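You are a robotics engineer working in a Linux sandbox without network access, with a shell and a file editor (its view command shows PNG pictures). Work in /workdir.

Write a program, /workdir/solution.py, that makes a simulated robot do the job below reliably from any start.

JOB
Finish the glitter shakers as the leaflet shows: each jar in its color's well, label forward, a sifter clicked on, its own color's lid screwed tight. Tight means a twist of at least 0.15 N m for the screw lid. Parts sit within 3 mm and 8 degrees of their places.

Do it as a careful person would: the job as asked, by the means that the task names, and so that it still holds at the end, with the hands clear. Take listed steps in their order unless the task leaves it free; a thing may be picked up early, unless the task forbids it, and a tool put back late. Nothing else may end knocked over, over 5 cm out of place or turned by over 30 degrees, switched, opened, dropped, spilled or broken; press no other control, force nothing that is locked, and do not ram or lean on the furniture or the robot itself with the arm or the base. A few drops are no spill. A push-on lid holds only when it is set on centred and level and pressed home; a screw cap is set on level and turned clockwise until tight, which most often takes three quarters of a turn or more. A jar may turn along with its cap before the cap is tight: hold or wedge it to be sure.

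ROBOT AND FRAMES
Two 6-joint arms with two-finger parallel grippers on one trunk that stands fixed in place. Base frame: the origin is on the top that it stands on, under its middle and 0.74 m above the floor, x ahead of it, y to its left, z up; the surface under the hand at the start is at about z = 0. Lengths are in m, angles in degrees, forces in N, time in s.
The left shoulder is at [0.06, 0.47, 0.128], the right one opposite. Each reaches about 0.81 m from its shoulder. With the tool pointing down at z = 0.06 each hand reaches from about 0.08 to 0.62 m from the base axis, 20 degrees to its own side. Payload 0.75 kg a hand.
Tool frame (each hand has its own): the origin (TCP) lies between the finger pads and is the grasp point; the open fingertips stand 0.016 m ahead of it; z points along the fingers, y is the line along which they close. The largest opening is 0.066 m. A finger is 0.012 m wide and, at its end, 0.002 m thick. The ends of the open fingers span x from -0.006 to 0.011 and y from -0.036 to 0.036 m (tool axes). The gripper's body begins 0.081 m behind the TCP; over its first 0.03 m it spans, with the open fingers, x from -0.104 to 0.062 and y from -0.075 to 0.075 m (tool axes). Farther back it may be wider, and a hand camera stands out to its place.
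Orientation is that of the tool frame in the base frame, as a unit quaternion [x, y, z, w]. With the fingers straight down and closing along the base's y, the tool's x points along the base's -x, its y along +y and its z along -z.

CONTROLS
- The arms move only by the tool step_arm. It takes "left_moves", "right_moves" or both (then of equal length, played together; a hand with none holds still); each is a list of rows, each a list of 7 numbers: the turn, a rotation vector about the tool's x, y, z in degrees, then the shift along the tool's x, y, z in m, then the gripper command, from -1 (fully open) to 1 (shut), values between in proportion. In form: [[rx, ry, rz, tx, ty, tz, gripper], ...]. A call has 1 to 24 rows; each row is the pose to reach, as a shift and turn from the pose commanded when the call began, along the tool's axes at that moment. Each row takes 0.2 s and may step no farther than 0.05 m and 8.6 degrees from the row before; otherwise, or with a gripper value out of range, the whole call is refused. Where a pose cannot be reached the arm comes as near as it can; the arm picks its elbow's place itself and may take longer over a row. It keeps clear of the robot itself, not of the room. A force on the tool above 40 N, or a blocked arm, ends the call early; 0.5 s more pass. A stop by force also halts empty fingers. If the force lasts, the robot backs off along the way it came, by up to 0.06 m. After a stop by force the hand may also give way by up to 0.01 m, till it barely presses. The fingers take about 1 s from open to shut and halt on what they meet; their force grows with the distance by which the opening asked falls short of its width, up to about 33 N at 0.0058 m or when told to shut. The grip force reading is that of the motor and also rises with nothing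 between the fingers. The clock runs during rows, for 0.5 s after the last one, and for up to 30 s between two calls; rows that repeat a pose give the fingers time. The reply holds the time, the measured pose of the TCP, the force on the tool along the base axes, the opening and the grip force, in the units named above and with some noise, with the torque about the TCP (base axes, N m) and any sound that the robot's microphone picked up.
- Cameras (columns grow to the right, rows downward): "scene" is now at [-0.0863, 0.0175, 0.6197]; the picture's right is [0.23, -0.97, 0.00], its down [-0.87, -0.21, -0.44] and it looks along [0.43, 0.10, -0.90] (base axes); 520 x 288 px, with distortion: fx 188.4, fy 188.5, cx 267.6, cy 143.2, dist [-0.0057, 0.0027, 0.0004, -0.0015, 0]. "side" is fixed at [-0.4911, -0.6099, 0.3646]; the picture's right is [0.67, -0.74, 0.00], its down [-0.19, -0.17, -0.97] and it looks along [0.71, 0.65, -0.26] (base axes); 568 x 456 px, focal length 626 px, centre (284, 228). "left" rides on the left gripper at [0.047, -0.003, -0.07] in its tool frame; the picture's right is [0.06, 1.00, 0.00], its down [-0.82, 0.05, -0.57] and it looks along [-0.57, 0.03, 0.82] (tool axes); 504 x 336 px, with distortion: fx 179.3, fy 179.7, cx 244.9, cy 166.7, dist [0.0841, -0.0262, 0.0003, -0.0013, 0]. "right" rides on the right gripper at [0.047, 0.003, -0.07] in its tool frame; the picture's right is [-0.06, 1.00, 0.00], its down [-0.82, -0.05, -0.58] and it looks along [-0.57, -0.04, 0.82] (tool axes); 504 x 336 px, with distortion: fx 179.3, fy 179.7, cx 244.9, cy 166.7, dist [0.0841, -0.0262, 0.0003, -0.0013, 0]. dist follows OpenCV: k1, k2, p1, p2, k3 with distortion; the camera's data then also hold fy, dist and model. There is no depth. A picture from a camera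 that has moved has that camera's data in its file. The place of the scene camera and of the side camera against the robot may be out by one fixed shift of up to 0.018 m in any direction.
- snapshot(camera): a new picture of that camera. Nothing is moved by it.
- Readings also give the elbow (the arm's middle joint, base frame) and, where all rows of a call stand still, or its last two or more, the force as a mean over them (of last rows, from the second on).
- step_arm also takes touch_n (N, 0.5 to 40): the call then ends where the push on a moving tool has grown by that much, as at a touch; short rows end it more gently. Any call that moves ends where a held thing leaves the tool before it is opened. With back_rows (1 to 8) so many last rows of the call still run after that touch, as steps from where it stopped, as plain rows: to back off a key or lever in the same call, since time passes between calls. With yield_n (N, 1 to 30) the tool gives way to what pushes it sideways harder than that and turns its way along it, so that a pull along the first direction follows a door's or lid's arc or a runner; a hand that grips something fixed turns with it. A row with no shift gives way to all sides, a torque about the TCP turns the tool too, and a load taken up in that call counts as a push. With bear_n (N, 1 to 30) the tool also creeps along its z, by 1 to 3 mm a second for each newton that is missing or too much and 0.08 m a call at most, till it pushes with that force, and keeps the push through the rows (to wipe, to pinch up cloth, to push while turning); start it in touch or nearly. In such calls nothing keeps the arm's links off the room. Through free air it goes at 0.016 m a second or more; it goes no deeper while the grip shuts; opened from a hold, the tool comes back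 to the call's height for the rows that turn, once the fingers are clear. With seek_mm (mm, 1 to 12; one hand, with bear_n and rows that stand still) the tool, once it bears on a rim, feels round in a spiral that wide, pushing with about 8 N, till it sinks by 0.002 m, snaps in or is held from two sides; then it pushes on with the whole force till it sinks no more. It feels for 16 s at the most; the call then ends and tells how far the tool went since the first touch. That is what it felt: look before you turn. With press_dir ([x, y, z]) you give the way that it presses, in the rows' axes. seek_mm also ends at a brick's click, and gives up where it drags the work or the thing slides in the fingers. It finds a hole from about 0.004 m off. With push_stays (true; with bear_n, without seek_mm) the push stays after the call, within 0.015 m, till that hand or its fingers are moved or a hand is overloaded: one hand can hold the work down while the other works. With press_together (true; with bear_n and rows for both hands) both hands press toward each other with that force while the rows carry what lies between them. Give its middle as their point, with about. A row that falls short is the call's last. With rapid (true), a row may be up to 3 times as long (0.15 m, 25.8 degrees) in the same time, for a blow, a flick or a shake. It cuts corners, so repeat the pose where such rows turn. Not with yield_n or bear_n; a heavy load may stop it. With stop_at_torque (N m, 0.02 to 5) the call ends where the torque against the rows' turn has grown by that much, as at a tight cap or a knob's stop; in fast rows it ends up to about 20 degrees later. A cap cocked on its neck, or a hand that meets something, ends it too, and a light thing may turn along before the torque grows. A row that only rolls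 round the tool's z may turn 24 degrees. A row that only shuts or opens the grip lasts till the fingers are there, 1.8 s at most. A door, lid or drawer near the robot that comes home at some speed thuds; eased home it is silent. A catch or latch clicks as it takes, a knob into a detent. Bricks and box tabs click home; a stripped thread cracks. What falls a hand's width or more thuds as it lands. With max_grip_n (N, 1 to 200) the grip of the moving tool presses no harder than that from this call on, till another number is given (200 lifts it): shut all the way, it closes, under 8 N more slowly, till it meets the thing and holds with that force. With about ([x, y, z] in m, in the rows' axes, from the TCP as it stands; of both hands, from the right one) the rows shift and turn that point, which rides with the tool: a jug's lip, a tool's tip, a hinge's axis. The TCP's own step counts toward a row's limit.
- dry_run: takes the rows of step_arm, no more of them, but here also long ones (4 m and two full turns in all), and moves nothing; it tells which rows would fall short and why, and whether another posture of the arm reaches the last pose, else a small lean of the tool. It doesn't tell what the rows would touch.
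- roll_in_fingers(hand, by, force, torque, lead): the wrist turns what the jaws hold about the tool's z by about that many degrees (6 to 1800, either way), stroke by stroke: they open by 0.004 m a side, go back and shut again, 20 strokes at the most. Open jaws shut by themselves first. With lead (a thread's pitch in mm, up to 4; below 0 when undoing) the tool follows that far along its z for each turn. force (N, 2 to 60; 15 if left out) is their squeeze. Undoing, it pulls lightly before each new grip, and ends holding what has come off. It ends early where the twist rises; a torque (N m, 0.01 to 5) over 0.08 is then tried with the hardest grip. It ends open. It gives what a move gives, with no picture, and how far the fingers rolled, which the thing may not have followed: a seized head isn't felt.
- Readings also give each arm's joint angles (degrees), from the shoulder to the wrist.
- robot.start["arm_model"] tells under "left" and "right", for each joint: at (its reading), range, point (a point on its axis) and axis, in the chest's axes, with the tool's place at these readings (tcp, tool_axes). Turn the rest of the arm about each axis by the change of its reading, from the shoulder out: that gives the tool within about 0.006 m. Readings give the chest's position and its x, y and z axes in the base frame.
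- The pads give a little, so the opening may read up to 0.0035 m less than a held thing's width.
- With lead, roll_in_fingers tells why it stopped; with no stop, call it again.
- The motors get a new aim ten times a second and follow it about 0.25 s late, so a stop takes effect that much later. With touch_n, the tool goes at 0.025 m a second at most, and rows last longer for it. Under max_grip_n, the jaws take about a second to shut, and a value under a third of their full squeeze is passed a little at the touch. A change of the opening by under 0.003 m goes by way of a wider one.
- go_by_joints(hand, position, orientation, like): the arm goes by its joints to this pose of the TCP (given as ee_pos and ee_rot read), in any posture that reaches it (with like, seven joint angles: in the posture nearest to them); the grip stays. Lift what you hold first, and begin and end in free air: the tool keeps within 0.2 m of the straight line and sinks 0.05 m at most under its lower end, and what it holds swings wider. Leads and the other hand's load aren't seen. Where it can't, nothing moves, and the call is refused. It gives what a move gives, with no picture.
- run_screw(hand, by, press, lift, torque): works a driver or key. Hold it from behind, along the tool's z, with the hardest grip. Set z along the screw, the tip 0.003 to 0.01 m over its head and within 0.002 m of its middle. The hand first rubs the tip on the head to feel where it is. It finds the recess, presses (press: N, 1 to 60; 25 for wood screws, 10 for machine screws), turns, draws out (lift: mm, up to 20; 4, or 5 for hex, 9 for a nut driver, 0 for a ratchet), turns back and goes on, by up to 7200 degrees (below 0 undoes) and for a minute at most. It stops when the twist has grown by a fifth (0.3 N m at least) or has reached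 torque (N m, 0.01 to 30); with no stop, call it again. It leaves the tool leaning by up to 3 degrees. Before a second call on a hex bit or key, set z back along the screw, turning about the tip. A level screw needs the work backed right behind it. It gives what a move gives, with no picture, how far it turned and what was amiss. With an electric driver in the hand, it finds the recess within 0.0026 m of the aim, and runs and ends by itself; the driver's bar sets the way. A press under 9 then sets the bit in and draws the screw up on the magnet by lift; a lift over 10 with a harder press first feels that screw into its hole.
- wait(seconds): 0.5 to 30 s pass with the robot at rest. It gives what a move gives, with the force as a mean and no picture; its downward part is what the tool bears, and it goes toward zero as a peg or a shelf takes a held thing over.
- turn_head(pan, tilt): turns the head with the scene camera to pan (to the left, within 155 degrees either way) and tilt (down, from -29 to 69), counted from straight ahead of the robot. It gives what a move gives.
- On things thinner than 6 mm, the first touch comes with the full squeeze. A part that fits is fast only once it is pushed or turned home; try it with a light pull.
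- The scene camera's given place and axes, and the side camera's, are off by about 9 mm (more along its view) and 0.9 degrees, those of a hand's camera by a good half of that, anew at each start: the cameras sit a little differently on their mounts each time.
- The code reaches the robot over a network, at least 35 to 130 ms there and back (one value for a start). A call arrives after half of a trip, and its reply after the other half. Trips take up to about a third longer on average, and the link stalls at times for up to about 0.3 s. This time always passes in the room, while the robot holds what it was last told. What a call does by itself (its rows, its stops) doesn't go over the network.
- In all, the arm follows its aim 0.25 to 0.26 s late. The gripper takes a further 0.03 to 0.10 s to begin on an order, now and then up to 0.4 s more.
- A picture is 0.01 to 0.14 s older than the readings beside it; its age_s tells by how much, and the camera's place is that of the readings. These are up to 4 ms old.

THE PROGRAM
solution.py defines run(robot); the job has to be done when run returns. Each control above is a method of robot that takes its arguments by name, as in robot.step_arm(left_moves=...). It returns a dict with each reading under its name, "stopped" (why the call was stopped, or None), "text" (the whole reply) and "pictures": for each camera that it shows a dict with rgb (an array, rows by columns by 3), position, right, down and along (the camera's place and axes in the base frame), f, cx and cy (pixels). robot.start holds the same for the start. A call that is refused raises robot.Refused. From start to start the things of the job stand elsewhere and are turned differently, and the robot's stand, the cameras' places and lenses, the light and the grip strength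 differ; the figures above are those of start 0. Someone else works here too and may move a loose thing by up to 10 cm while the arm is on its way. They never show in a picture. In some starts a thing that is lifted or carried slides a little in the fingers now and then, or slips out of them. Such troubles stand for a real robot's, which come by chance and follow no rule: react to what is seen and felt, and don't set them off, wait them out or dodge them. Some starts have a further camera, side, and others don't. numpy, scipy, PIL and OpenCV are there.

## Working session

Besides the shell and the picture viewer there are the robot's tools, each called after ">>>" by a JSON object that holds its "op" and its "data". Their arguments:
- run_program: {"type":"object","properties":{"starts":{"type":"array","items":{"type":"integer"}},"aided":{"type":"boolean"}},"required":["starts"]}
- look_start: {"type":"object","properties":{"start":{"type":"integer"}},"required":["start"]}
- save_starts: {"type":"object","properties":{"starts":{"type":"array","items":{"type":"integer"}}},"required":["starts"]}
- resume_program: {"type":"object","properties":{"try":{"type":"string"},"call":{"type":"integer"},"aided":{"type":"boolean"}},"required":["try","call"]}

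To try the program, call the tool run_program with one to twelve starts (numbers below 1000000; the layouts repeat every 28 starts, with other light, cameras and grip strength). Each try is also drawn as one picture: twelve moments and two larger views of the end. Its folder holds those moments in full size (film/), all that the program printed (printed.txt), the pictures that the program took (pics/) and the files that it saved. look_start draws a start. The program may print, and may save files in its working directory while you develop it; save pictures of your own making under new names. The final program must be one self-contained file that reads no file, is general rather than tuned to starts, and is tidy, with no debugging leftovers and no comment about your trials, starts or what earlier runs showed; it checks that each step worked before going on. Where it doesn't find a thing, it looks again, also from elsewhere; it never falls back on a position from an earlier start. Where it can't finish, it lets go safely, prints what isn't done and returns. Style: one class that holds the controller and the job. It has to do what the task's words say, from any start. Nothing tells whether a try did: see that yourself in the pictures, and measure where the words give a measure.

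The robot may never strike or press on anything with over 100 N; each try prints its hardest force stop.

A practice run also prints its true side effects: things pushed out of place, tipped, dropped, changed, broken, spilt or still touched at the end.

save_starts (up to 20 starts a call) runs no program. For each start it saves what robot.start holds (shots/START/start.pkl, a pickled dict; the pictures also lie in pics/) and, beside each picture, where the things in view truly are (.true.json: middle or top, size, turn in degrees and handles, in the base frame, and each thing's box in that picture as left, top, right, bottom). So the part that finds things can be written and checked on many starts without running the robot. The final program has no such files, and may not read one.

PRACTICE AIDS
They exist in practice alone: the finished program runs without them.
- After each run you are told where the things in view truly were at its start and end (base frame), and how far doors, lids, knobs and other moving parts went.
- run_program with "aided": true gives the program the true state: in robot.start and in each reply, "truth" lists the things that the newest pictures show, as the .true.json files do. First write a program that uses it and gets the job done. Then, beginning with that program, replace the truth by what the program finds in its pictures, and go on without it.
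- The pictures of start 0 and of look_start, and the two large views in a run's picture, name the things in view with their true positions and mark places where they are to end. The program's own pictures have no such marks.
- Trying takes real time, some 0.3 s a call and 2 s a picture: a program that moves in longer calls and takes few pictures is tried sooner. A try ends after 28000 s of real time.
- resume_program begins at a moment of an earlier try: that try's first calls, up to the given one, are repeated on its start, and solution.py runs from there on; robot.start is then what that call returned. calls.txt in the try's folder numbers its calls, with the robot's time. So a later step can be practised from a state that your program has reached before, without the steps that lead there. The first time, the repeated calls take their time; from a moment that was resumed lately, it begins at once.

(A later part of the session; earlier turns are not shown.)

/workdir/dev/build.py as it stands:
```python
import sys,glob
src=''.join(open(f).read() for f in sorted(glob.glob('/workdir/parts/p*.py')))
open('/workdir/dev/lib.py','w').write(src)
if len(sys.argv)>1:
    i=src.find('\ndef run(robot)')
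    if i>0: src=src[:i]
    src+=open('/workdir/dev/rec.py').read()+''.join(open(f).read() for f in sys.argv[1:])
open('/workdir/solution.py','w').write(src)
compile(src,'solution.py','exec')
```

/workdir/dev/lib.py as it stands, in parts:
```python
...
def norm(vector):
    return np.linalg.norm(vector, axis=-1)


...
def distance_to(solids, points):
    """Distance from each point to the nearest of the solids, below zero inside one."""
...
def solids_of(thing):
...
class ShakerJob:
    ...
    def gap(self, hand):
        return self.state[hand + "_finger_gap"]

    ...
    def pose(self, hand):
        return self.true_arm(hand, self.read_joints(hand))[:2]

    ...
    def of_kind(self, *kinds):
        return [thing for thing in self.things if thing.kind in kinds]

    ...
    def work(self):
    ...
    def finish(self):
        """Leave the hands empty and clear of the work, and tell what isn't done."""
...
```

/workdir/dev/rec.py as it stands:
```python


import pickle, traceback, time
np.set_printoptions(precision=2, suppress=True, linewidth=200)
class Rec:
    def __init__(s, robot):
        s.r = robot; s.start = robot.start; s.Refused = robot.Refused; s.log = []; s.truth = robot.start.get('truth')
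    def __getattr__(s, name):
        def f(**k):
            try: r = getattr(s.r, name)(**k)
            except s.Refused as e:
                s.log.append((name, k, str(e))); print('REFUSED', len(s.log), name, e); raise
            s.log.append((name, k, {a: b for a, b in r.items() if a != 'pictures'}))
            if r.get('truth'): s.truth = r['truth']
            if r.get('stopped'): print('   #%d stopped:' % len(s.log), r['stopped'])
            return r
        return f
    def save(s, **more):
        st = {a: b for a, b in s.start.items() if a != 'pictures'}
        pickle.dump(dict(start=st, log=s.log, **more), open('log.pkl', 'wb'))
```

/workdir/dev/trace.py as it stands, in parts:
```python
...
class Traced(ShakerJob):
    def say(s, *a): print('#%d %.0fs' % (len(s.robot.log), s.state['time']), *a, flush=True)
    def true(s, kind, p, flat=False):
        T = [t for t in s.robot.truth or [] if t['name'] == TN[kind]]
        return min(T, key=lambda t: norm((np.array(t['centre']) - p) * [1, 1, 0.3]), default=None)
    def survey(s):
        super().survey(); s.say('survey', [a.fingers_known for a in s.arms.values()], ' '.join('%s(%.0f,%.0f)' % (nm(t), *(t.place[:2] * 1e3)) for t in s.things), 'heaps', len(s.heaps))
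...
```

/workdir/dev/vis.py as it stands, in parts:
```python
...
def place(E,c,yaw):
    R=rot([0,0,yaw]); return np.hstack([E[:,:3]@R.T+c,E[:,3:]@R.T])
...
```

```bash
cd /workdir && export OMP_NUM_THREADS=1 && cat > dev/stuck.py <<'E'

def main(J):
    J.survey()
    tray, part = min(product(J.of_kind('tray'), J.of_kind('sifter')), key=lambda p: distance_to(solids_of(p[0]), p[1].place))
    if distance_to(solids_of(tray), part.place) > 0.012:
        part = min(J.of_kind('sifter'), key=lambda s: norm(s.place[:2]))
    for s in J.of_kind('sifter'):
        if s is not part: s.colour = 'none'
    J.survey = lambda: None
    done = []
    J.open_tasks = lambda: None if done else ('sifter', [0])
    stand = J.stand
    def st(h, s): stand(h, s); done.append(1)
    J.stand = st
    def tell(tag):
        a = J.true('sifter', part.place); T = [t for t in J.robot.truth if t['name'] == 'lid tray']
        J.say(tag, 'sif', a and (a['centre'], a['tilt'], a['foot_top_z']), 'tray', T and (T[0]['centre'], T[0]['tilt'], T[0]['yaw']), 'FR', np.array(J.state['right_wrist_force']), 'FL', np.array(J.state['left_wrist_force']),
              'z %.1f zl %.1f' % (J.pose('right')[0][2] * 1e3, J.pose('left')[0][2] * 1e3), 'gap %.1f' % (J.gap('right') * 1e3), [l for l in J.state['text'].splitlines() if 'reach' in l or 'heard' in l] or '')
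    uf = J.upward_force
    def u(h): tell('  uf ' + h); return uf(h)
    J.upward_force = u
    J.work(); J.finish()
MOST_TROUBLES = 4
E
python3 dev/build.py dev/trace.py dev/stuck.py
```

```text
(no output)
```

>>> {"op": "run_program", "data": {"starts": [244,272,300,240,268], "aided": true}}

```text
start 244: the program ran to its end; ended at 182 s after 139 calls; force stops 0; side effects: none; picture: runs/021_start244/film.png
truly, at the start (base frame, m): shaker caddy middle [0.191, 0.147, 0.019], turned -178.0 degrees; glitter jar middle [0.308, 0.395, 0.048], turned 162.0 degrees; glitter jar middle [0.413, 0.171, 0.044], turned 70.0 degrees; glitter jar middle [0.42, 0.299, 0.048], turned 88.0 degrees; glitter jar middle [0.406, 0.016, 0.044], turned 83.0 degrees; sifter middle [0.468, 0.026, 0.005], turned -72.0 degrees; screw lid middle [0.222, -0.106, 0.011], turned -145.0 degrees; sifter middle [0.465, -0.076, 0.005], turned 18.0 degrees; screw lid middle [0.557, -0.237, 0.011], turned 111.0 degrees; sifter middle [0.163, 0.049, 0.005], turned -68.0 degrees; screw lid middle [0.276, -0.211, 0.015], turned 5.0 degrees; sifter middle [0.222, -0.192, 0.01], turned 0.0 degrees; screw lid middle [0.292, -0.048, 0.011], turned 95.0 degrees; jar tray middle [0.36, 0.36, 0.005], turned -97.0 degrees; lid tray middle [0.365, -0.235, 0.005], turned -90.0 degrees; shaker leaflet middle [0.627, 0.055, 0.133], turned -90.0 degrees
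truly, at the end (base frame, m): shaker caddy middle [0.191, 0.147, 0.019], turned -178.0 degrees; glitter jar middle [0.308, 0.395, 0.048], turned 162.0 degrees; glitter jar middle [0.413, 0.171, 0.044], turned 70.0 degrees; glitter jar middle [0.42, 0.299, 0.048], turned 88.0 degrees; glitter jar middle [0.406, 0.016, 0.044], turned 83.0 degrees; sifter middle [0.468, 0.026, 0.005], turned -72.0 degrees; screw lid middle [0.222, -0.106, 0.011], turned -145.0 degrees; sifter middle [0.465, -0.076, 0.005], turned 18.0 degrees; screw lid middle [0.557, -0.237, 0.011], turned 111.0 degrees; sifter middle [0.163, 0.049, 0.005], turned -68.0 degrees; screw lid middle [0.276, -0.211, 0.015], turned 5.0 degrees; sifter middle [0.222, -0.192, 0.01], turned 0.0 degrees; screw lid middle [0.292, -0.048, 0.011], turned 95.0 degrees; teal t-shirt middle [0.443, -0.47, 0.032], its own corners (two of the hem, then the upper outer ends) [[0.364, -0.475, 0.001], [0.436, -0.466, 0.001], [0.493, -0.569, 0.001], [0.388, -0.394, 0.001]], the middle of its top edge [0.527, -0.493, 0.005], 20% lying open; lid tray middle [0.365, -0.235, 0.005], turned -90.0 degrees; purple sock middle [0.283, -0.79, 0.004], its own corners (two of the hem, then the upper outer ends) [[0.382, -0.682, 0.005], [0.229, -0.752, 0.005], [0.218, -0.927, 0.006], [0.275, -0.927, 0.007]], the middle of its top edge [0.301, -0.767, 0.001], 100% lying open
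Traceback (most recent call last):
  File "solution.py", line 2082, in work
    self.fetch(*self.open_tasks())
    ~~~~~~~~~~^^^^^^^^^^^^^^^^^^^^
  File "solution.py", line 2173, in fetch
    pickle.dump({k: v for k, v in vars(s).items() if k not in ('robot', 'state')}, open('state%04d.pkl' % len(s.robot.log), 'wb'))
    ~~~~~~~~~~~^^^^^^^^^^^^^^^^^^^^^^^^^^^^^^^^^^^^^^^^^^^^^^^^^^^^^^^^^^^^^^^^^^^^^^^^^^^^^^^^^^^^^^^^^^^^^^^^^^^^^^^^^^^^^^^^^^^
AttributeError: Can't get local object 'main.<locals>.<lambda>'
0 home;

start 272: the program ran to its end; ended at 173 s after 135 calls; force stops 0; side effects: none; picture: runs/021_start272/film.png
truly, at the start (base frame, m): shaker caddy middle [0.191, 0.147, 0.019], turned -178.0 degrees; glitter jar middle [0.308, 0.395, 0.048], turned 162.0 degrees; glitter jar middle [0.413, 0.171, 0.044], turned 70.0 degrees; glitter jar middle [0.42, 0.299, 0.048], turned 88.0 degrees; glitter jar middle [0.406, 0.016, 0.044], turned 83.0 degrees; sifter middle [0.468, 0.026, 0.005], turned -72.0 degrees; screw lid middle [0.222, -0.106, 0.011], turned -145.0 degrees; sifter middle [0.465, -0.076, 0.005], turned 18.0 degrees; screw lid middle [0.557, -0.237, 0.011], turned 111.0 degrees; sifter middle [0.163, 0.049, 0.005], turned -68.0 degrees; screw lid middle [0.276, -0.211, 0.015], turned 5.0 degrees; sifter middle [0.222, -0.192, 0.01], turned 0.0 degrees; screw lid middle [0.292, -0.048, 0.011], turned 95.0 degrees; jar tray middle [0.36, 0.36, 0.005], turned -97.0 degrees; lid tray middle [0.365, -0.235, 0.005], turned -90.0 degrees; shaker leaflet middle [0.627, 0.055, 0.133], turned -90.0 degrees
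truly, at the end (base frame, m): shaker caddy middle [0.191, 0.147, 0.019], turned -178.0 degrees; glitter jar middle [0.308, 0.395, 0.048], turned 162.0 degrees; glitter jar middle [0.413, 0.171, 0.044], turned 70.0 degrees; glitter jar middle [0.42, 0.299, 0.048], turned 88.0 degrees; glitter jar middle [0.406, 0.016, 0.044], turned 83.0 degrees; sifter middle [0.468, 0.026, 0.005], turned -72.0 degrees; screw lid middle [0.222, -0.106, 0.011], turned -145.0 degrees; sifter middle [0.465, -0.076, 0.005], turned 18.0 degrees; screw lid middle [0.557, -0.237, 0.011], turned 111.0 degrees; sifter middle [0.163, 0.049, 0.005], turned -68.0 degrees; screw lid middle [0.276, -0.211, 0.015], turned 5.0 degrees; sifter middle [0.222, -0.192, 0.01], turned 0.0 degrees; screw lid middle [0.292, -0.048, 0.011], turned 95.0 degrees; teal t-shirt middle [0.443, -0.47, 0.032], its own corners (two of the hem, then the upper outer ends) [[0.364, -0.475, 0.001], [0.436, -0.466, 0.001], [0.493, -0.569, 0.001], [0.388, -0.394, 0.001]], the middle of its top edge [0.527, -0.493, 0.005], 20% lying open; lid tray middle [0.365, -0.235, 0.005], turned -90.0 degrees; purple sock middle [0.283, -0.79, 0.004], its own corners (two of the hem, then the upper outer ends) [[0.382, -0.682, 0.005], [0.229, -0.752, 0.005], [0.218, -0.927, 0.006], [0.275, -0.927, 0.007]], the middle of its top edge [0.301, -0.767, 0.001], 100% lying open
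Traceback (most recent call last):
  File "solution.py", line 2082, in work
    self.fetch(*self.open_tasks())
    ~~~~~~~~~~^^^^^^^^^^^^^^^^^^^^
  File "solution.py", line 2173, in fetch
    pickle.dump({k: v for k, v in vars(s).items() if k not in ('robot', 'state')}, open('state%04d.pkl' % len(s.robot.log), 'wb'))
    ~~~~~~~~~~~^^^^^^^^^^^^^^^^^^^^^^^^^^^^^^^^^^^^^^^^^^^^^^^^^^^^^^^^^^^^^^^^^^^^^^^^^^^^^^^^^^^^^^^^^^^^^^^^^^^^^^^^^^^^^^^^^^^
AttributeError: Can't get local object 'main.<locals>.<lambda>'
0 home;

start 300: the program ran to its end; ended at 178 s after 139 calls; force stops 0; side effects: none; picture: runs/021_start300/film.png
truly, at the start (base frame, m): shaker caddy middle [0.191, 0.147, 0.019], turned -178.0 degrees; glitter jar middle [0.308, 0.395, 0.048], turned 162.0 degrees; glitter jar middle [0.413, 0.171, 0.044], turned 70.0 degrees; glitter jar middle [0.42, 0.299, 0.048], turned 88.0 degrees; glitter jar middle [0.406, 0.016, 0.044], turned 83.0 degrees; sifter middle [0.468, 0.026, 0.005], turned -72.0 degrees; screw lid middle [0.222, -0.106, 0.011], turned -145.0 degrees; sifter middle [0.465, -0.076, 0.005], turned 18.0 degrees; screw lid middle [0.557, -0.237, 0.011], turned 111.0 degrees; sifter middle [0.163, 0.049, 0.005], turned -68.0 degrees; screw lid middle [0.276, -0.211, 0.015], turned 5.0 degrees; sifter middle [0.222, -0.192, 0.01], turned 0.0 degrees; screw lid middle [0.292, -0.048, 0.011], turned 95.0 degrees; jar tray middle [0.36, 0.36, 0.005], turned -97.0 degrees; lid tray middle [0.365, -0.235, 0.005], turned -90.0 degrees; shaker leaflet middle [0.627, 0.055, 0.133], turned -90.0 degrees
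truly, at the end (base frame, m): shaker caddy middle [0.191, 0.147, 0.019], turned -178.0 degrees; glitter jar middle [0.308, 0.395, 0.048], turned 162.0 degrees; glitter jar middle [0.413, 0.171, 0.044], turned 70.0 degrees; glitter jar middle [0.42, 0.299, 0.048], turned 88.0 degrees; glitter jar middle [0.406, 0.016, 0.044], turned 83.0 degrees; sifter middle [0.468, 0.026, 0.005], turned -72.0 degrees; screw lid middle [0.222, -0.106, 0.011], turned -145.0 degrees; sifter middle [0.465, -0.076, 0.005], turned 18.0 degrees; screw lid middle [0.557, -0.237, 0.011], turned 111.0 degrees; sifter middle [0.163, 0.049, 0.005], turned -68.0 degrees; screw lid middle [0.276, -0.211, 0.015], turned 5.0 degrees; sifter middle [0.222, -0.192, 0.01], turned 0.0 degrees; screw lid middle [0.292, -0.048, 0.011], turned 95.0 degrees; teal t-shirt middle [0.443, -0.47, 0.032], its own corners (two of the hem, then the upper outer ends) [[0.364, -0.475, 0.001], [0.436, -0.466, 0.001], [0.493, -0.569, 0.001], [0.388, -0.394, 0.001]], the middle of its top edge [0.527, -0.493, 0.005], 20% lying open; lid tray middle [0.365, -0.235, 0.005], turned -90.0 degrees; purple sock middle [0.283, -0.79, 0.004], its own corners (two of the hem, then the upper outer ends) [[0.382, -0.682, 0.005], [0.229, -0.752, 0.005], [0.218, -0.927, 0.006], [0.275, -0.927, 0.007]], the middle of its top edge [0.301, -0.767, 0.001], 100% lying open
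Traceback (most recent call last):
  File "solution.py", line 2082, in work
    self.fetch(*self.open_tasks())
    ~~~~~~~~~~^^^^^^^^^^^^^^^^^^^^
  File "solution.py", line 2173, in fetch
    pickle.dump({k: v for k, v in vars(s).items() if k not in ('robot', 'state')}, open('state%04d.pkl' % len(s.robot.log), 'wb'))
    ~~~~~~~~~~~^^^^^^^^^^^^^^^^^^^^^^^^^^^^^^^^^^^^^^^^^^^^^^^^^^^^^^^^^^^^^^^^^^^^^^^^^^^^^^^^^^^^^^^^^^^^^^^^^^^^^^^^^^^^^^^^^^^
AttributeError: Can't get local object 'main.<locals>.<lambda>'
0 home;

start 240: the program ran to its end; ended at 181 s after 139 calls; force stops 0; side effects: none; picture: runs/021_start240/film.png
truly, at the start (base frame, m): shaker caddy middle [0.28, 0.1, 0.019], turned -90.0 degrees; glitter jar middle [0.356, 0.504, 0.044], turned 13.0 degrees; glitter jar middle [0.394, 0.432, 0.048], turned -16.0 degrees; glitter jar middle [0.182, 0.192, 0.044], turned -39.0 degrees; glitter jar middle [0.101, 0.149, 0.044], turned 146.0 degrees; sifter middle [0.08, -0.298, 0.005], turned 99.0 degrees; screw lid middle [0.213, -0.137, 0.015], turned -120.0 degrees; sifter middle [0.004, -0.079, 0.005], turned 97.0 degrees; screw lid middle [0.389, -0.03, 0.011], turned -58.0 degrees; sifter middle [0.307, -0.128, 0.009], turned -147.0 degrees; screw lid middle [0.155, -0.054, 0.011], turned -100.0 degrees; sifter middle [0.162, -0.341, 0.005], turned -90.0 degrees; screw lid middle [0.485, -0.152, 0.011], turned 4.0 degrees; lid tray middle [0.315, -0.185, 0.005], turned -90.0 degrees; shaker leaflet middle [0.57, 0.1, 0.133], turned -90.0 degrees; jar tray middle [0.336, 0.377, 0.005], turned -97.0 degrees
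truly, at the end (base frame, m): shaker caddy middle [0.28, 0.1, 0.019], turned -90.0 degrees; glitter jar middle [0.356, 0.504, 0.044], turned 13.0 degrees; glitter jar middle [0.394, 0.432, 0.048], turned -16.0 degrees; glitter jar middle [0.182, 0.192, 0.044], turned -39.0 degrees; glitter jar middle [0.101, 0.149, 0.044], turned 146.0 degrees; sifter middle [0.08, -0.298, 0.005], turned 99.0 degrees; screw lid middle [0.213, -0.137, 0.015], turned -120.0 degrees; sifter middle [0.004, -0.079, 0.005], turned 97.0 degrees; screw lid middle [0.389, -0.03, 0.011], turned -58.0 degrees; sifter middle [0.307, -0.128, 0.009], turned -147.0 degrees; screw lid middle [0.155, -0.054, 0.011], turned -100.0 degrees; sifter middle [0.162, -0.341, 0.005], turned -90.0 degrees; screw lid middle [0.485, -0.152, 0.011], turned 4.0 degrees; teal t-shirt middle [0.393, -0.421, 0.032], its own corners (two of the hem, then the upper outer ends) [[0.314, -0.425, 0.001], [0.386, -0.417, 0.001], [0.442, -0.519, 0.001], [0.338, -0.344, 0.001]], the middle of its top edge [0.477, -0.443, 0.005], 20% lying open; lid tray middle [0.315, -0.185, 0.005], turned -90.0 degrees; purple sock middle [0.233, -0.74, 0.004], its own corners (two of the hem, then the upper outer ends) [[0.332, -0.633, 0.005], [0.178, -0.702, 0.005], [0.168, -0.877, 0.006], [0.225, -0.877, 0.007]], the middle of its top edge [0.251, -0.717, 0.001], 100% lying open
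Traceback (most recent call last):
  File "solution.py", line 2082, in work
    self.fetch(*self.open_tasks())
    ~~~~~~~~~~^^^^^^^^^^^^^^^^^^^^
  File "solution.py", line 2173, in fetch
    pickle.dump({k: v for k, v in vars(s).items() if k not in ('robot', 'state')}, open('state%04d.pkl' % len(s.robot.log), 'wb'))
    ~~~~~~~~~~~^^^^^^^^^^^^^^^^^^^^^^^^^^^^^^^^^^^^^^^^^^^^^^^^^^^^^^^^^^^^^^^^^^^^^^^^^^^^^^^^^^^^^^^^^^^^^^^^^^^^^^^^^^^^^^^^^^^
AttributeError: Can't get local object 'main.<locals>.<lambda>'
0 home;

start 268: the program ran to its end; ended at 172 s after 136 calls; force stops 0; side effects: none; picture: runs/021_start268/film.png
truly, at the start (base frame, m): shaker caddy middle [0.28, 0.1, 0.019], turned -90.0 degrees; glitter jar middle [0.356, 0.504, 0.044], turned 13.0 degrees; glitter jar middle [0.394, 0.432, 0.048], turned -16.0 degrees; glitter jar middle [0.182, 0.192, 0.044], turned -39.0 degrees; glitter jar middle [0.101, 0.149, 0.044], turned 146.0 degrees; sifter middle [0.08, -0.298, 0.005], turned 99.0 degrees; screw lid middle [0.213, -0.137, 0.015], turned -120.0 degrees; sifter middle [0.004, -0.079, 0.005], turned 97.0 degrees; screw lid middle [0.389, -0.03, 0.011], turned -58.0 degrees; sifter middle [0.307, -0.128, 0.009], turned -147.0 degrees; screw lid middle [0.155, -0.054, 0.011], turned -100.0 degrees; sifter middle [0.162, -0.341, 0.005], turned -90.0 degrees; screw lid middle [0.485, -0.152, 0.011], turned 4.0 degrees; lid tray middle [0.315, -0.185, 0.005], turned -90.0 degrees; shaker leaflet middle [0.57, 0.1, 0.133], turned -90.0 degrees; jar tray middle [0.336, 0.377, 0.005], turned -97.0 degrees
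truly, at the end (base frame, m): shaker caddy middle [0.28, 0.1, 0.019], turned -90.0 degrees; glitter jar middle [0.356, 0.504, 0.044], turned 13.0 degrees; glitter jar middle [0.394, 0.432, 0.048], turned -16.0 degrees; glitter jar middle [0.182, 0.192, 0.044], turned -39.0 degrees; glitter jar middle [0.101, 0.149, 0.044], turned 146.0 degrees; sifter middle [0.08, -0.298, 0.005], turned 99.0 degrees; screw lid middle [0.213, -0.137, 0.015], turned -120.0 degrees; sifter middle [0.004, -0.079, 0.005], turned 97.0 degrees; screw lid middle [0.389, -0.03, 0.011], turned -58.0 degrees; sifter middle [0.307, -0.128, 0.009], turned -147.0 degrees; screw lid middle [0.155, -0.054, 0.011], turned -100.0 degrees; sifter middle [0.162, -0.341, 0.005], turned -90.0 degrees; screw lid middle [0.485, -0.152, 0.011], turned 4.0 degrees; teal t-shirt middle [0.393, -0.421, 0.032], its own corners (two of the hem, then the upper outer ends) [[0.314, -0.425, 0.001], [0.386, -0.417, 0.001], [0.442, -0.519, 0.001], [0.338, -0.344, 0.001]], the middle of its top edge [0.477, -0.443, 0.005], 20% lying open; lid tray middle [0.315, -0.185, 0.005], turned -90.0 degrees; purple sock middle [0.233, -0.74, 0.004], its own corners (two of the hem, then the upper outer ends) [[0.332, -0.633, 0.005], [0.178, -0.702, 0.005], [0.168, -0.877, 0.006], [0.225, -0.877, 0.007]], the middle of its top edge [0.251, -0.717, 0.001], 100% lying open
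Traceback (most recent call last):
  File "solution.py", line 2082, in work
    self.fetch(*self.open_tasks())
    ~~~~~~~~~~^^^^^^^^^^^^^^^^^^^^
  File "solution.py", line 2173, in fetch
    pickle.dump({k: v for k, v in vars(s).items() if k not in ('robot', 'state')}, open('state%04d.pkl' % len(s.robot.log), 'wb'))
    ~~~~~~~~~~~^^^^^^^^^^^^^^^^^^^^^^^^^^^^^^^^^^^^^^^^^^^^^^^^^^^^^^^^^^^^^^^^^^^^^^^^^^^^^^^^^^^^^^^^^^^^^^^^^^^^^^^^^^^^^^^^^^^
AttributeError: Can't get local object 'main.<locals>.<lambda>'
0 home;
```

```bash
cd /workdir && export OMP_NUM_THREADS=1 && sed -i "s/if k not in ('robot', 'state')}/if k not in ('robot', 'state') and not callable(v)}/" dev/trace.py && python3 dev/build.py dev/trace.py dev/stuck.py
```

```text
(no output)
```

>>> {"op": "run_program", "data": {"starts": [244,272,300,240], "aided": true}}

```text
start 244: the program ran to its end; ended at 484 s after 315 calls; force stops 0; side effects: none; picture: runs/022_start244/film.png
truly, at the start (base frame, m): shaker caddy middle [0.191, 0.147, 0.019], turned -178.0 degrees; glitter jar middle [0.308, 0.395, 0.048], turned 162.0 degrees; glitter jar middle [0.413, 0.171, 0.044], turned 70.0 degrees; glitter jar middle [0.42, 0.299, 0.048], turned 88.0 degrees; glitter jar middle [0.406, 0.016, 0.044], turned 83.0 degrees; sifter middle [0.468, 0.026, 0.005], turned -72.0 degrees; screw lid middle [0.222, -0.106, 0.011], turned -145.0 degrees; sifter middle [0.465, -0.076, 0.005], turned 18.0 degrees; screw lid middle [0.557, -0.237, 0.011], turned 111.0 degrees; sifter middle [0.163, 0.049, 0.005], turned -68.0 degrees; screw lid middle [0.276, -0.211, 0.015], turned 5.0 degrees; sifter middle [0.222, -0.192, 0.01], turned 0.0 degrees; screw lid middle [0.292, -0.048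, 0.011], turned 95.0 degrees; jar tray middle [0.36, 0.36, 0.005], turned -97.0 degrees; lid tray middle [0.365, -0.235, 0.005], turned -90.0 degrees; shaker leaflet middle [0.627, 0.055, 0.133], turned -90.0 degrees
truly, at the end (base frame, m): shaker caddy middle [0.191, 0.147, 0.019], turned -178.0 degrees; glitter jar middle [0.308, 0.395, 0.048], turned 162.0 degrees; glitter jar middle [0.413, 0.171, 0.044], turned 70.0 degrees; glitter jar middle [0.42, 0.299, 0.048], turned 88.0 degrees; glitter jar middle [0.407, 0.025, 0.044], turned 74.0 degrees; sifter middle [0.468, 0.026, 0.005], turned -72.0 degrees; screw lid middle [0.222, -0.09, 0.013], turned -140.0 degrees; sifter middle [0.465, -0.076, 0.005], turned 18.0 degrees; screw lid middle [0.557, -0.237, 0.011], turned 111.0 degrees; sifter middle [0.163, 0.049, 0.005], turned -68.0 degrees; screw lid middle [0.299, -0.148, 0.026], turned 13.0 degrees; sifter middle [0.097, -0.078, 0.055], turned 3.0 degrees; screw lid middle [0.291, -0.042, 0.011], turned 98.0 degrees; lid tray middle [0.24, -0.107, 0.026], turned -88.0 degrees; teal t-shirt middle [0.443, -0.47, 0.032], its own corners (two of the hem, then the upper outer ends) [[0.364, -0.475, 0.001], [0.436, -0.466, 0.001], [0.493, -0.569, 0.001], [0.388, -0.394, 0.001]], the middle of its top edge [0.527, -0.493, 0.005], 20% lying open; shaker leaflet middle [0.627, 0.055, 0.133], turned -90.0 degrees
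Traceback (most recent call last):
  File "solution.py", line 2078, in work
    self.recover(last)
    ~~~~~~~~~~~~^^^^^^
  File "solution.py", line 2170, in recover
    if len(s.notes) > MOST_TROUBLES: raise SystemError('too many troubles')
                                     ^^^^^^^^^^^^^^^^^^^^^^^^^^^^^^^^^^^^^^
SystemError: too many troubles
0 home; #160 a sifter sticks on a tray's rim; #225 the right arm was stopped: stopped (right hand): the held thing left the tool; the commanded pose is now the measured one; #293 something is in the way of the sifter; #296 the sifter slipped out of the fingers; #315 the right arm fell short on its way

start 272: the program ran to its end; ended at 579 s after 386 calls; force stops 1, the hardest at 44 N; side effects: lid tray is still touched; picture: runs/022_start272/film.png
truly, at the start (base frame, m): shaker caddy middle [0.191, 0.147, 0.019], turned -178.0 degrees; glitter jar middle [0.308, 0.395, 0.048], turned 162.0 degrees; glitter jar middle [0.413, 0.171, 0.044], turned 70.0 degrees; glitter jar middle [0.42, 0.299, 0.048], turned 88.0 degrees; glitter jar middle [0.406, 0.016, 0.044], turned 83.0 degrees; sifter middle [0.468, 0.026, 0.005], turned -72.0 degrees; screw lid middle [0.222, -0.106, 0.011], turned -145.0 degrees; sifter middle [0.465, -0.076, 0.005], turned 18.0 degrees; screw lid middle [0.557, -0.237, 0.011], turned 111.0 degrees; sifter middle [0.163, 0.049, 0.005], turned -68.0 degrees; screw lid middle [0.276, -0.211, 0.015], turned 5.0 degrees; sifter middle [0.222, -0.192, 0.01], turned 0.0 degrees; screw lid middle [0.292, -0.048, 0.011], turned 95.0 degrees; jar tray middle [0.36, 0.36, 0.005], turned -97.0 degrees; lid tray middle [0.365, -0.235, 0.005], turned -90.0 degrees; shaker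 leaflet middle [0.627, 0.055, 0.133], turned -90.0 degrees
truly, at the end (base frame, m): shaker caddy middle [0.191, 0.147, 0.019], turned -178.0 degrees; glitter jar middle [0.308, 0.395, 0.048], turned 162.0 degrees; glitter jar middle [0.413, 0.171, 0.044], turned 70.0 degrees; glitter jar middle [0.42, 0.299, 0.048], turned 88.0 degrees; glitter jar middle [0.406, 0.016, 0.044], turned 83.0 degrees; sifter middle [0.468, 0.026, 0.005], turned -72.0 degrees; screw lid middle [0.222, -0.106, 0.011], turned -145.0 degrees; sifter middle [0.465, -0.076, 0.005], turned 18.0 degrees; screw lid middle [0.563, -0.236, 0.011], turned 115.0 degrees; sifter middle [0.163, 0.049, 0.005], turned -68.0 degrees; screw lid middle [0.29, -0.244, 0.015], turned 20.0 degrees; sifter middle [0.242, -0.324, 0.011], turned 93.0 degrees; screw lid middle [0.292, -0.048, 0.011], turned 95.0 degrees; lid tray middle [0.38, -0.233, 0.005], turned -76.0 degrees; teal t-shirt middle [0.443, -0.47, 0.032], its own corners (two of the hem, then the upper outer ends) [[0.364, -0.475, 0.001], [0.436, -0.466, 0.001], [0.493, -0.569, 0.001], [0.388, -0.394, 0.001]], the middle of its top edge [0.527, -0.493, 0.005], 20% lying open; shaker leaflet middle [0.627, 0.055, 0.133], turned -90.0 degrees
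Traceback (most recent call last):
  File "solution.py", line 2078, in work
    self.recover(last)
    ~~~~~~~~~~~~^^^^^^
  File "solution.py", line 2170, in recover
    if len(s.notes) > MOST_TROUBLES: raise SystemError('too many troubles')
                                     ^^^^^^^^^^^^^^^^^^^^^^^^^^^^^^^^^^^^^^
SystemError: too many troubles
0 home; #171 a sifter sticks on a tray's rim; #236 the part still sticks on the tray's rim; #311 the right arm was stopped: stopped (right hand): the held thing left the tool; the commanded pose is now the measured one; #363 the fingers met something on their way down to the sifter; #386 the right arm was stopped: stopped in row 10 (right hand): the force on the tool passed its limit at 44 N (the readings

start 300: the program ran to its end; ended at 535 s after 338 calls; force stops 0; side effects: none; picture: runs/022_start300/film.png
truly, at the start (base frame, m): shaker caddy middle [0.191, 0.147, 0.019], turned -178.0 degrees; glitter jar middle [0.308, 0.395, 0.048], turned 162.0 degrees; glitter jar middle [0.413, 0.171, 0.044], turned 70.0 degrees; glitter jar middle [0.42, 0.299, 0.048], turned 88.0 degrees; glitter jar middle [0.406, 0.016, 0.044], turned 83.0 degrees; sifter middle [0.468, 0.026, 0.005], turned -72.0 degrees; screw lid middle [0.222, -0.106, 0.011], turned -145.0 degrees; sifter middle [0.465, -0.076, 0.005], turned 18.0 degrees; screw lid middle [0.557, -0.237, 0.011], turned 111.0 degrees; sifter middle [0.163, 0.049, 0.005], turned -68.0 degrees; screw lid middle [0.276, -0.211, 0.015], turned 5.0 degrees; sifter middle [0.222, -0.192, 0.01], turned 0.0 degrees; screw lid middle [0.292, -0.048, 0.011], turned 95.0 degrees; jar tray middle [0.36, 0.36, 0.005], turned -97.0 degrees; lid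 tray middle [0.365, -0.235, 0.005], turned -90.0 degrees; shaker leaflet middle [0.627, 0.055, 0.133], turned -90.0 degrees
truly, at the end (base frame, m): shaker caddy middle [0.191, 0.147, 0.019], turned -178.0 degrees; glitter jar middle [0.308, 0.395, 0.048], turned 162.0 degrees; glitter jar middle [0.413, 0.171, 0.044], turned 70.0 degrees; glitter jar middle [0.42, 0.299, 0.048], turned 88.0 degrees; glitter jar middle [0.406, 0.016, 0.044], turned 83.0 degrees; sifter middle [0.468, 0.026, 0.005], turned -72.0 degrees; screw lid middle [0.222, -0.105, 0.011], turned -146.0 degrees; sifter middle [0.465, -0.076, 0.005], turned 18.0 degrees; screw lid middle [0.557, -0.237, 0.011], turned 111.0 degrees; sifter middle [0.163, 0.049, 0.005], turned -68.0 degrees; screw lid middle [0.277, -0.205, 0.015], turned 2.0 degrees; sifter middle [0.238, -0.183, 0.012], turned 2.0 degrees; screw lid middle [0.292, -0.048, 0.011], turned 95.0 degrees; lid tray middle [0.364, -0.233, 0.005], turned -93.0 degrees; purple sock middle [0.063, -0.79, 0.004], its own corners (two of the hem, then the upper outer ends) [[0.162, -0.683, 0.005], [0.009, -0.752, 0.005], [-0.002, -0.927, 0.006], [0.055, -0.927, 0.007]], the middle of its top edge [0.081, -0.767, 0.001], 100% lying open; purple sock middle [0.283, -0.79, 0.004], its own corners (two of the hem, then the upper outer ends) [[0.382, -0.682, 0.005], [0.229, -0.752, 0.005], [0.218, -0.927, 0.006], [0.275, -0.927, 0.007]], the middle of its top edge [0.301, -0.767, 0.001], 100% lying open
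Traceback (most recent call last):
  File "solution.py", line 2078, in work
    self.recover(last)
    ~~~~~~~~~~~~^^^^^^
  File "solution.py", line 2170, in recover
    if len(s.notes) > MOST_TROUBLES: raise SystemError('too many troubles')
                                     ^^^^^^^^^^^^^^^^^^^^^^^^^^^^^^^^^^^^^^
SystemError: too many troubles
0 home; #160 a sifter sticks on a tray's rim; #235 the right arm was stopped: stopped (right hand): the held thing left the tool; the commanded pose is now the measured one; #274 the left hand finds no clear way; #310 the left hand finds no clear way; #338 the sifter isn't where it was

start 240: the program ran to its end; ended at 255 s after 171 calls; force stops 0; side effects: none; picture: runs/022_start240/film.png
truly, at the start (base frame, m): shaker caddy middle [0.28, 0.1, 0.019], turned -90.0 degrees; glitter jar middle [0.356, 0.504, 0.044], turned 13.0 degrees; glitter jar middle [0.394, 0.432, 0.048], turned -16.0 degrees; glitter jar middle [0.182, 0.192, 0.044], turned -39.0 degrees; glitter jar middle [0.101, 0.149, 0.044], turned 146.0 degrees; sifter middle [0.08, -0.298, 0.005], turned 99.0 degrees; screw lid middle [0.213, -0.137, 0.015], turned -120.0 degrees; sifter middle [0.004, -0.079, 0.005], turned 97.0 degrees; screw lid middle [0.389, -0.03, 0.011], turned -58.0 degrees; sifter middle [0.307, -0.128, 0.009], turned -147.0 degrees; screw lid middle [0.155, -0.054, 0.011], turned -100.0 degrees; sifter middle [0.162, -0.341, 0.005], turned -90.0 degrees; screw lid middle [0.485, -0.152, 0.011], turned 4.0 degrees; lid tray middle [0.315, -0.185, 0.005], turned -90.0 degrees; shaker leaflet middle [0.57, 0.1, 0.133], turned -90.0 degrees; jar tray middle [0.336, 0.377, 0.005], turned -97.0 degrees
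truly, at the end (base frame, m): shaker caddy middle [0.28, 0.1, 0.019], turned -90.0 degrees; glitter jar middle [0.356, 0.504, 0.044], turned 13.0 degrees; glitter jar middle [0.394, 0.432, 0.048], turned -16.0 degrees; glitter jar middle [0.182, 0.192, 0.044], turned -39.0 degrees; glitter jar middle [0.101, 0.149, 0.044], turned 146.0 degrees; sifter middle [0.08, -0.298, 0.005], turned 99.0 degrees; screw lid middle [0.213, -0.137, 0.015], turned -120.0 degrees; sifter middle [0.116, 0.031, 0.005], turned -83.0 degrees; screw lid middle [0.389, -0.03, 0.011], turned -58.0 degrees; sifter middle [0.307, -0.128, 0.009], turned -147.0 degrees; screw lid middle [0.155, -0.054, 0.011], turned -100.0 degrees; sifter middle [0.162, -0.341, 0.005], turned -90.0 degrees; screw lid middle [0.485, -0.152, 0.011], turned 4.0 degrees; purple sock middle [0.233, -0.74, 0.004], its own corners (two of the hem, then the upper outer ends) [[0.332, -0.633, 0.005], [0.178, -0.702, 0.005], [0.168, -0.877, 0.006], [0.225, -0.877, 0.007]], the middle of its top edge [0.251, -0.717, 0.001], 100% lying open; purple sock middle [0.013, -0.74, 0.004], its own corners (two of the hem, then the upper outer ends) [[0.112, -0.633, 0.005], [-0.042, -0.702, 0.005], [-0.052, -0.877, 0.006], [0.005, -0.877, 0.007]], the middle of its top edge [0.031, -0.717, 0.001], 100% lying open
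0 home;
```

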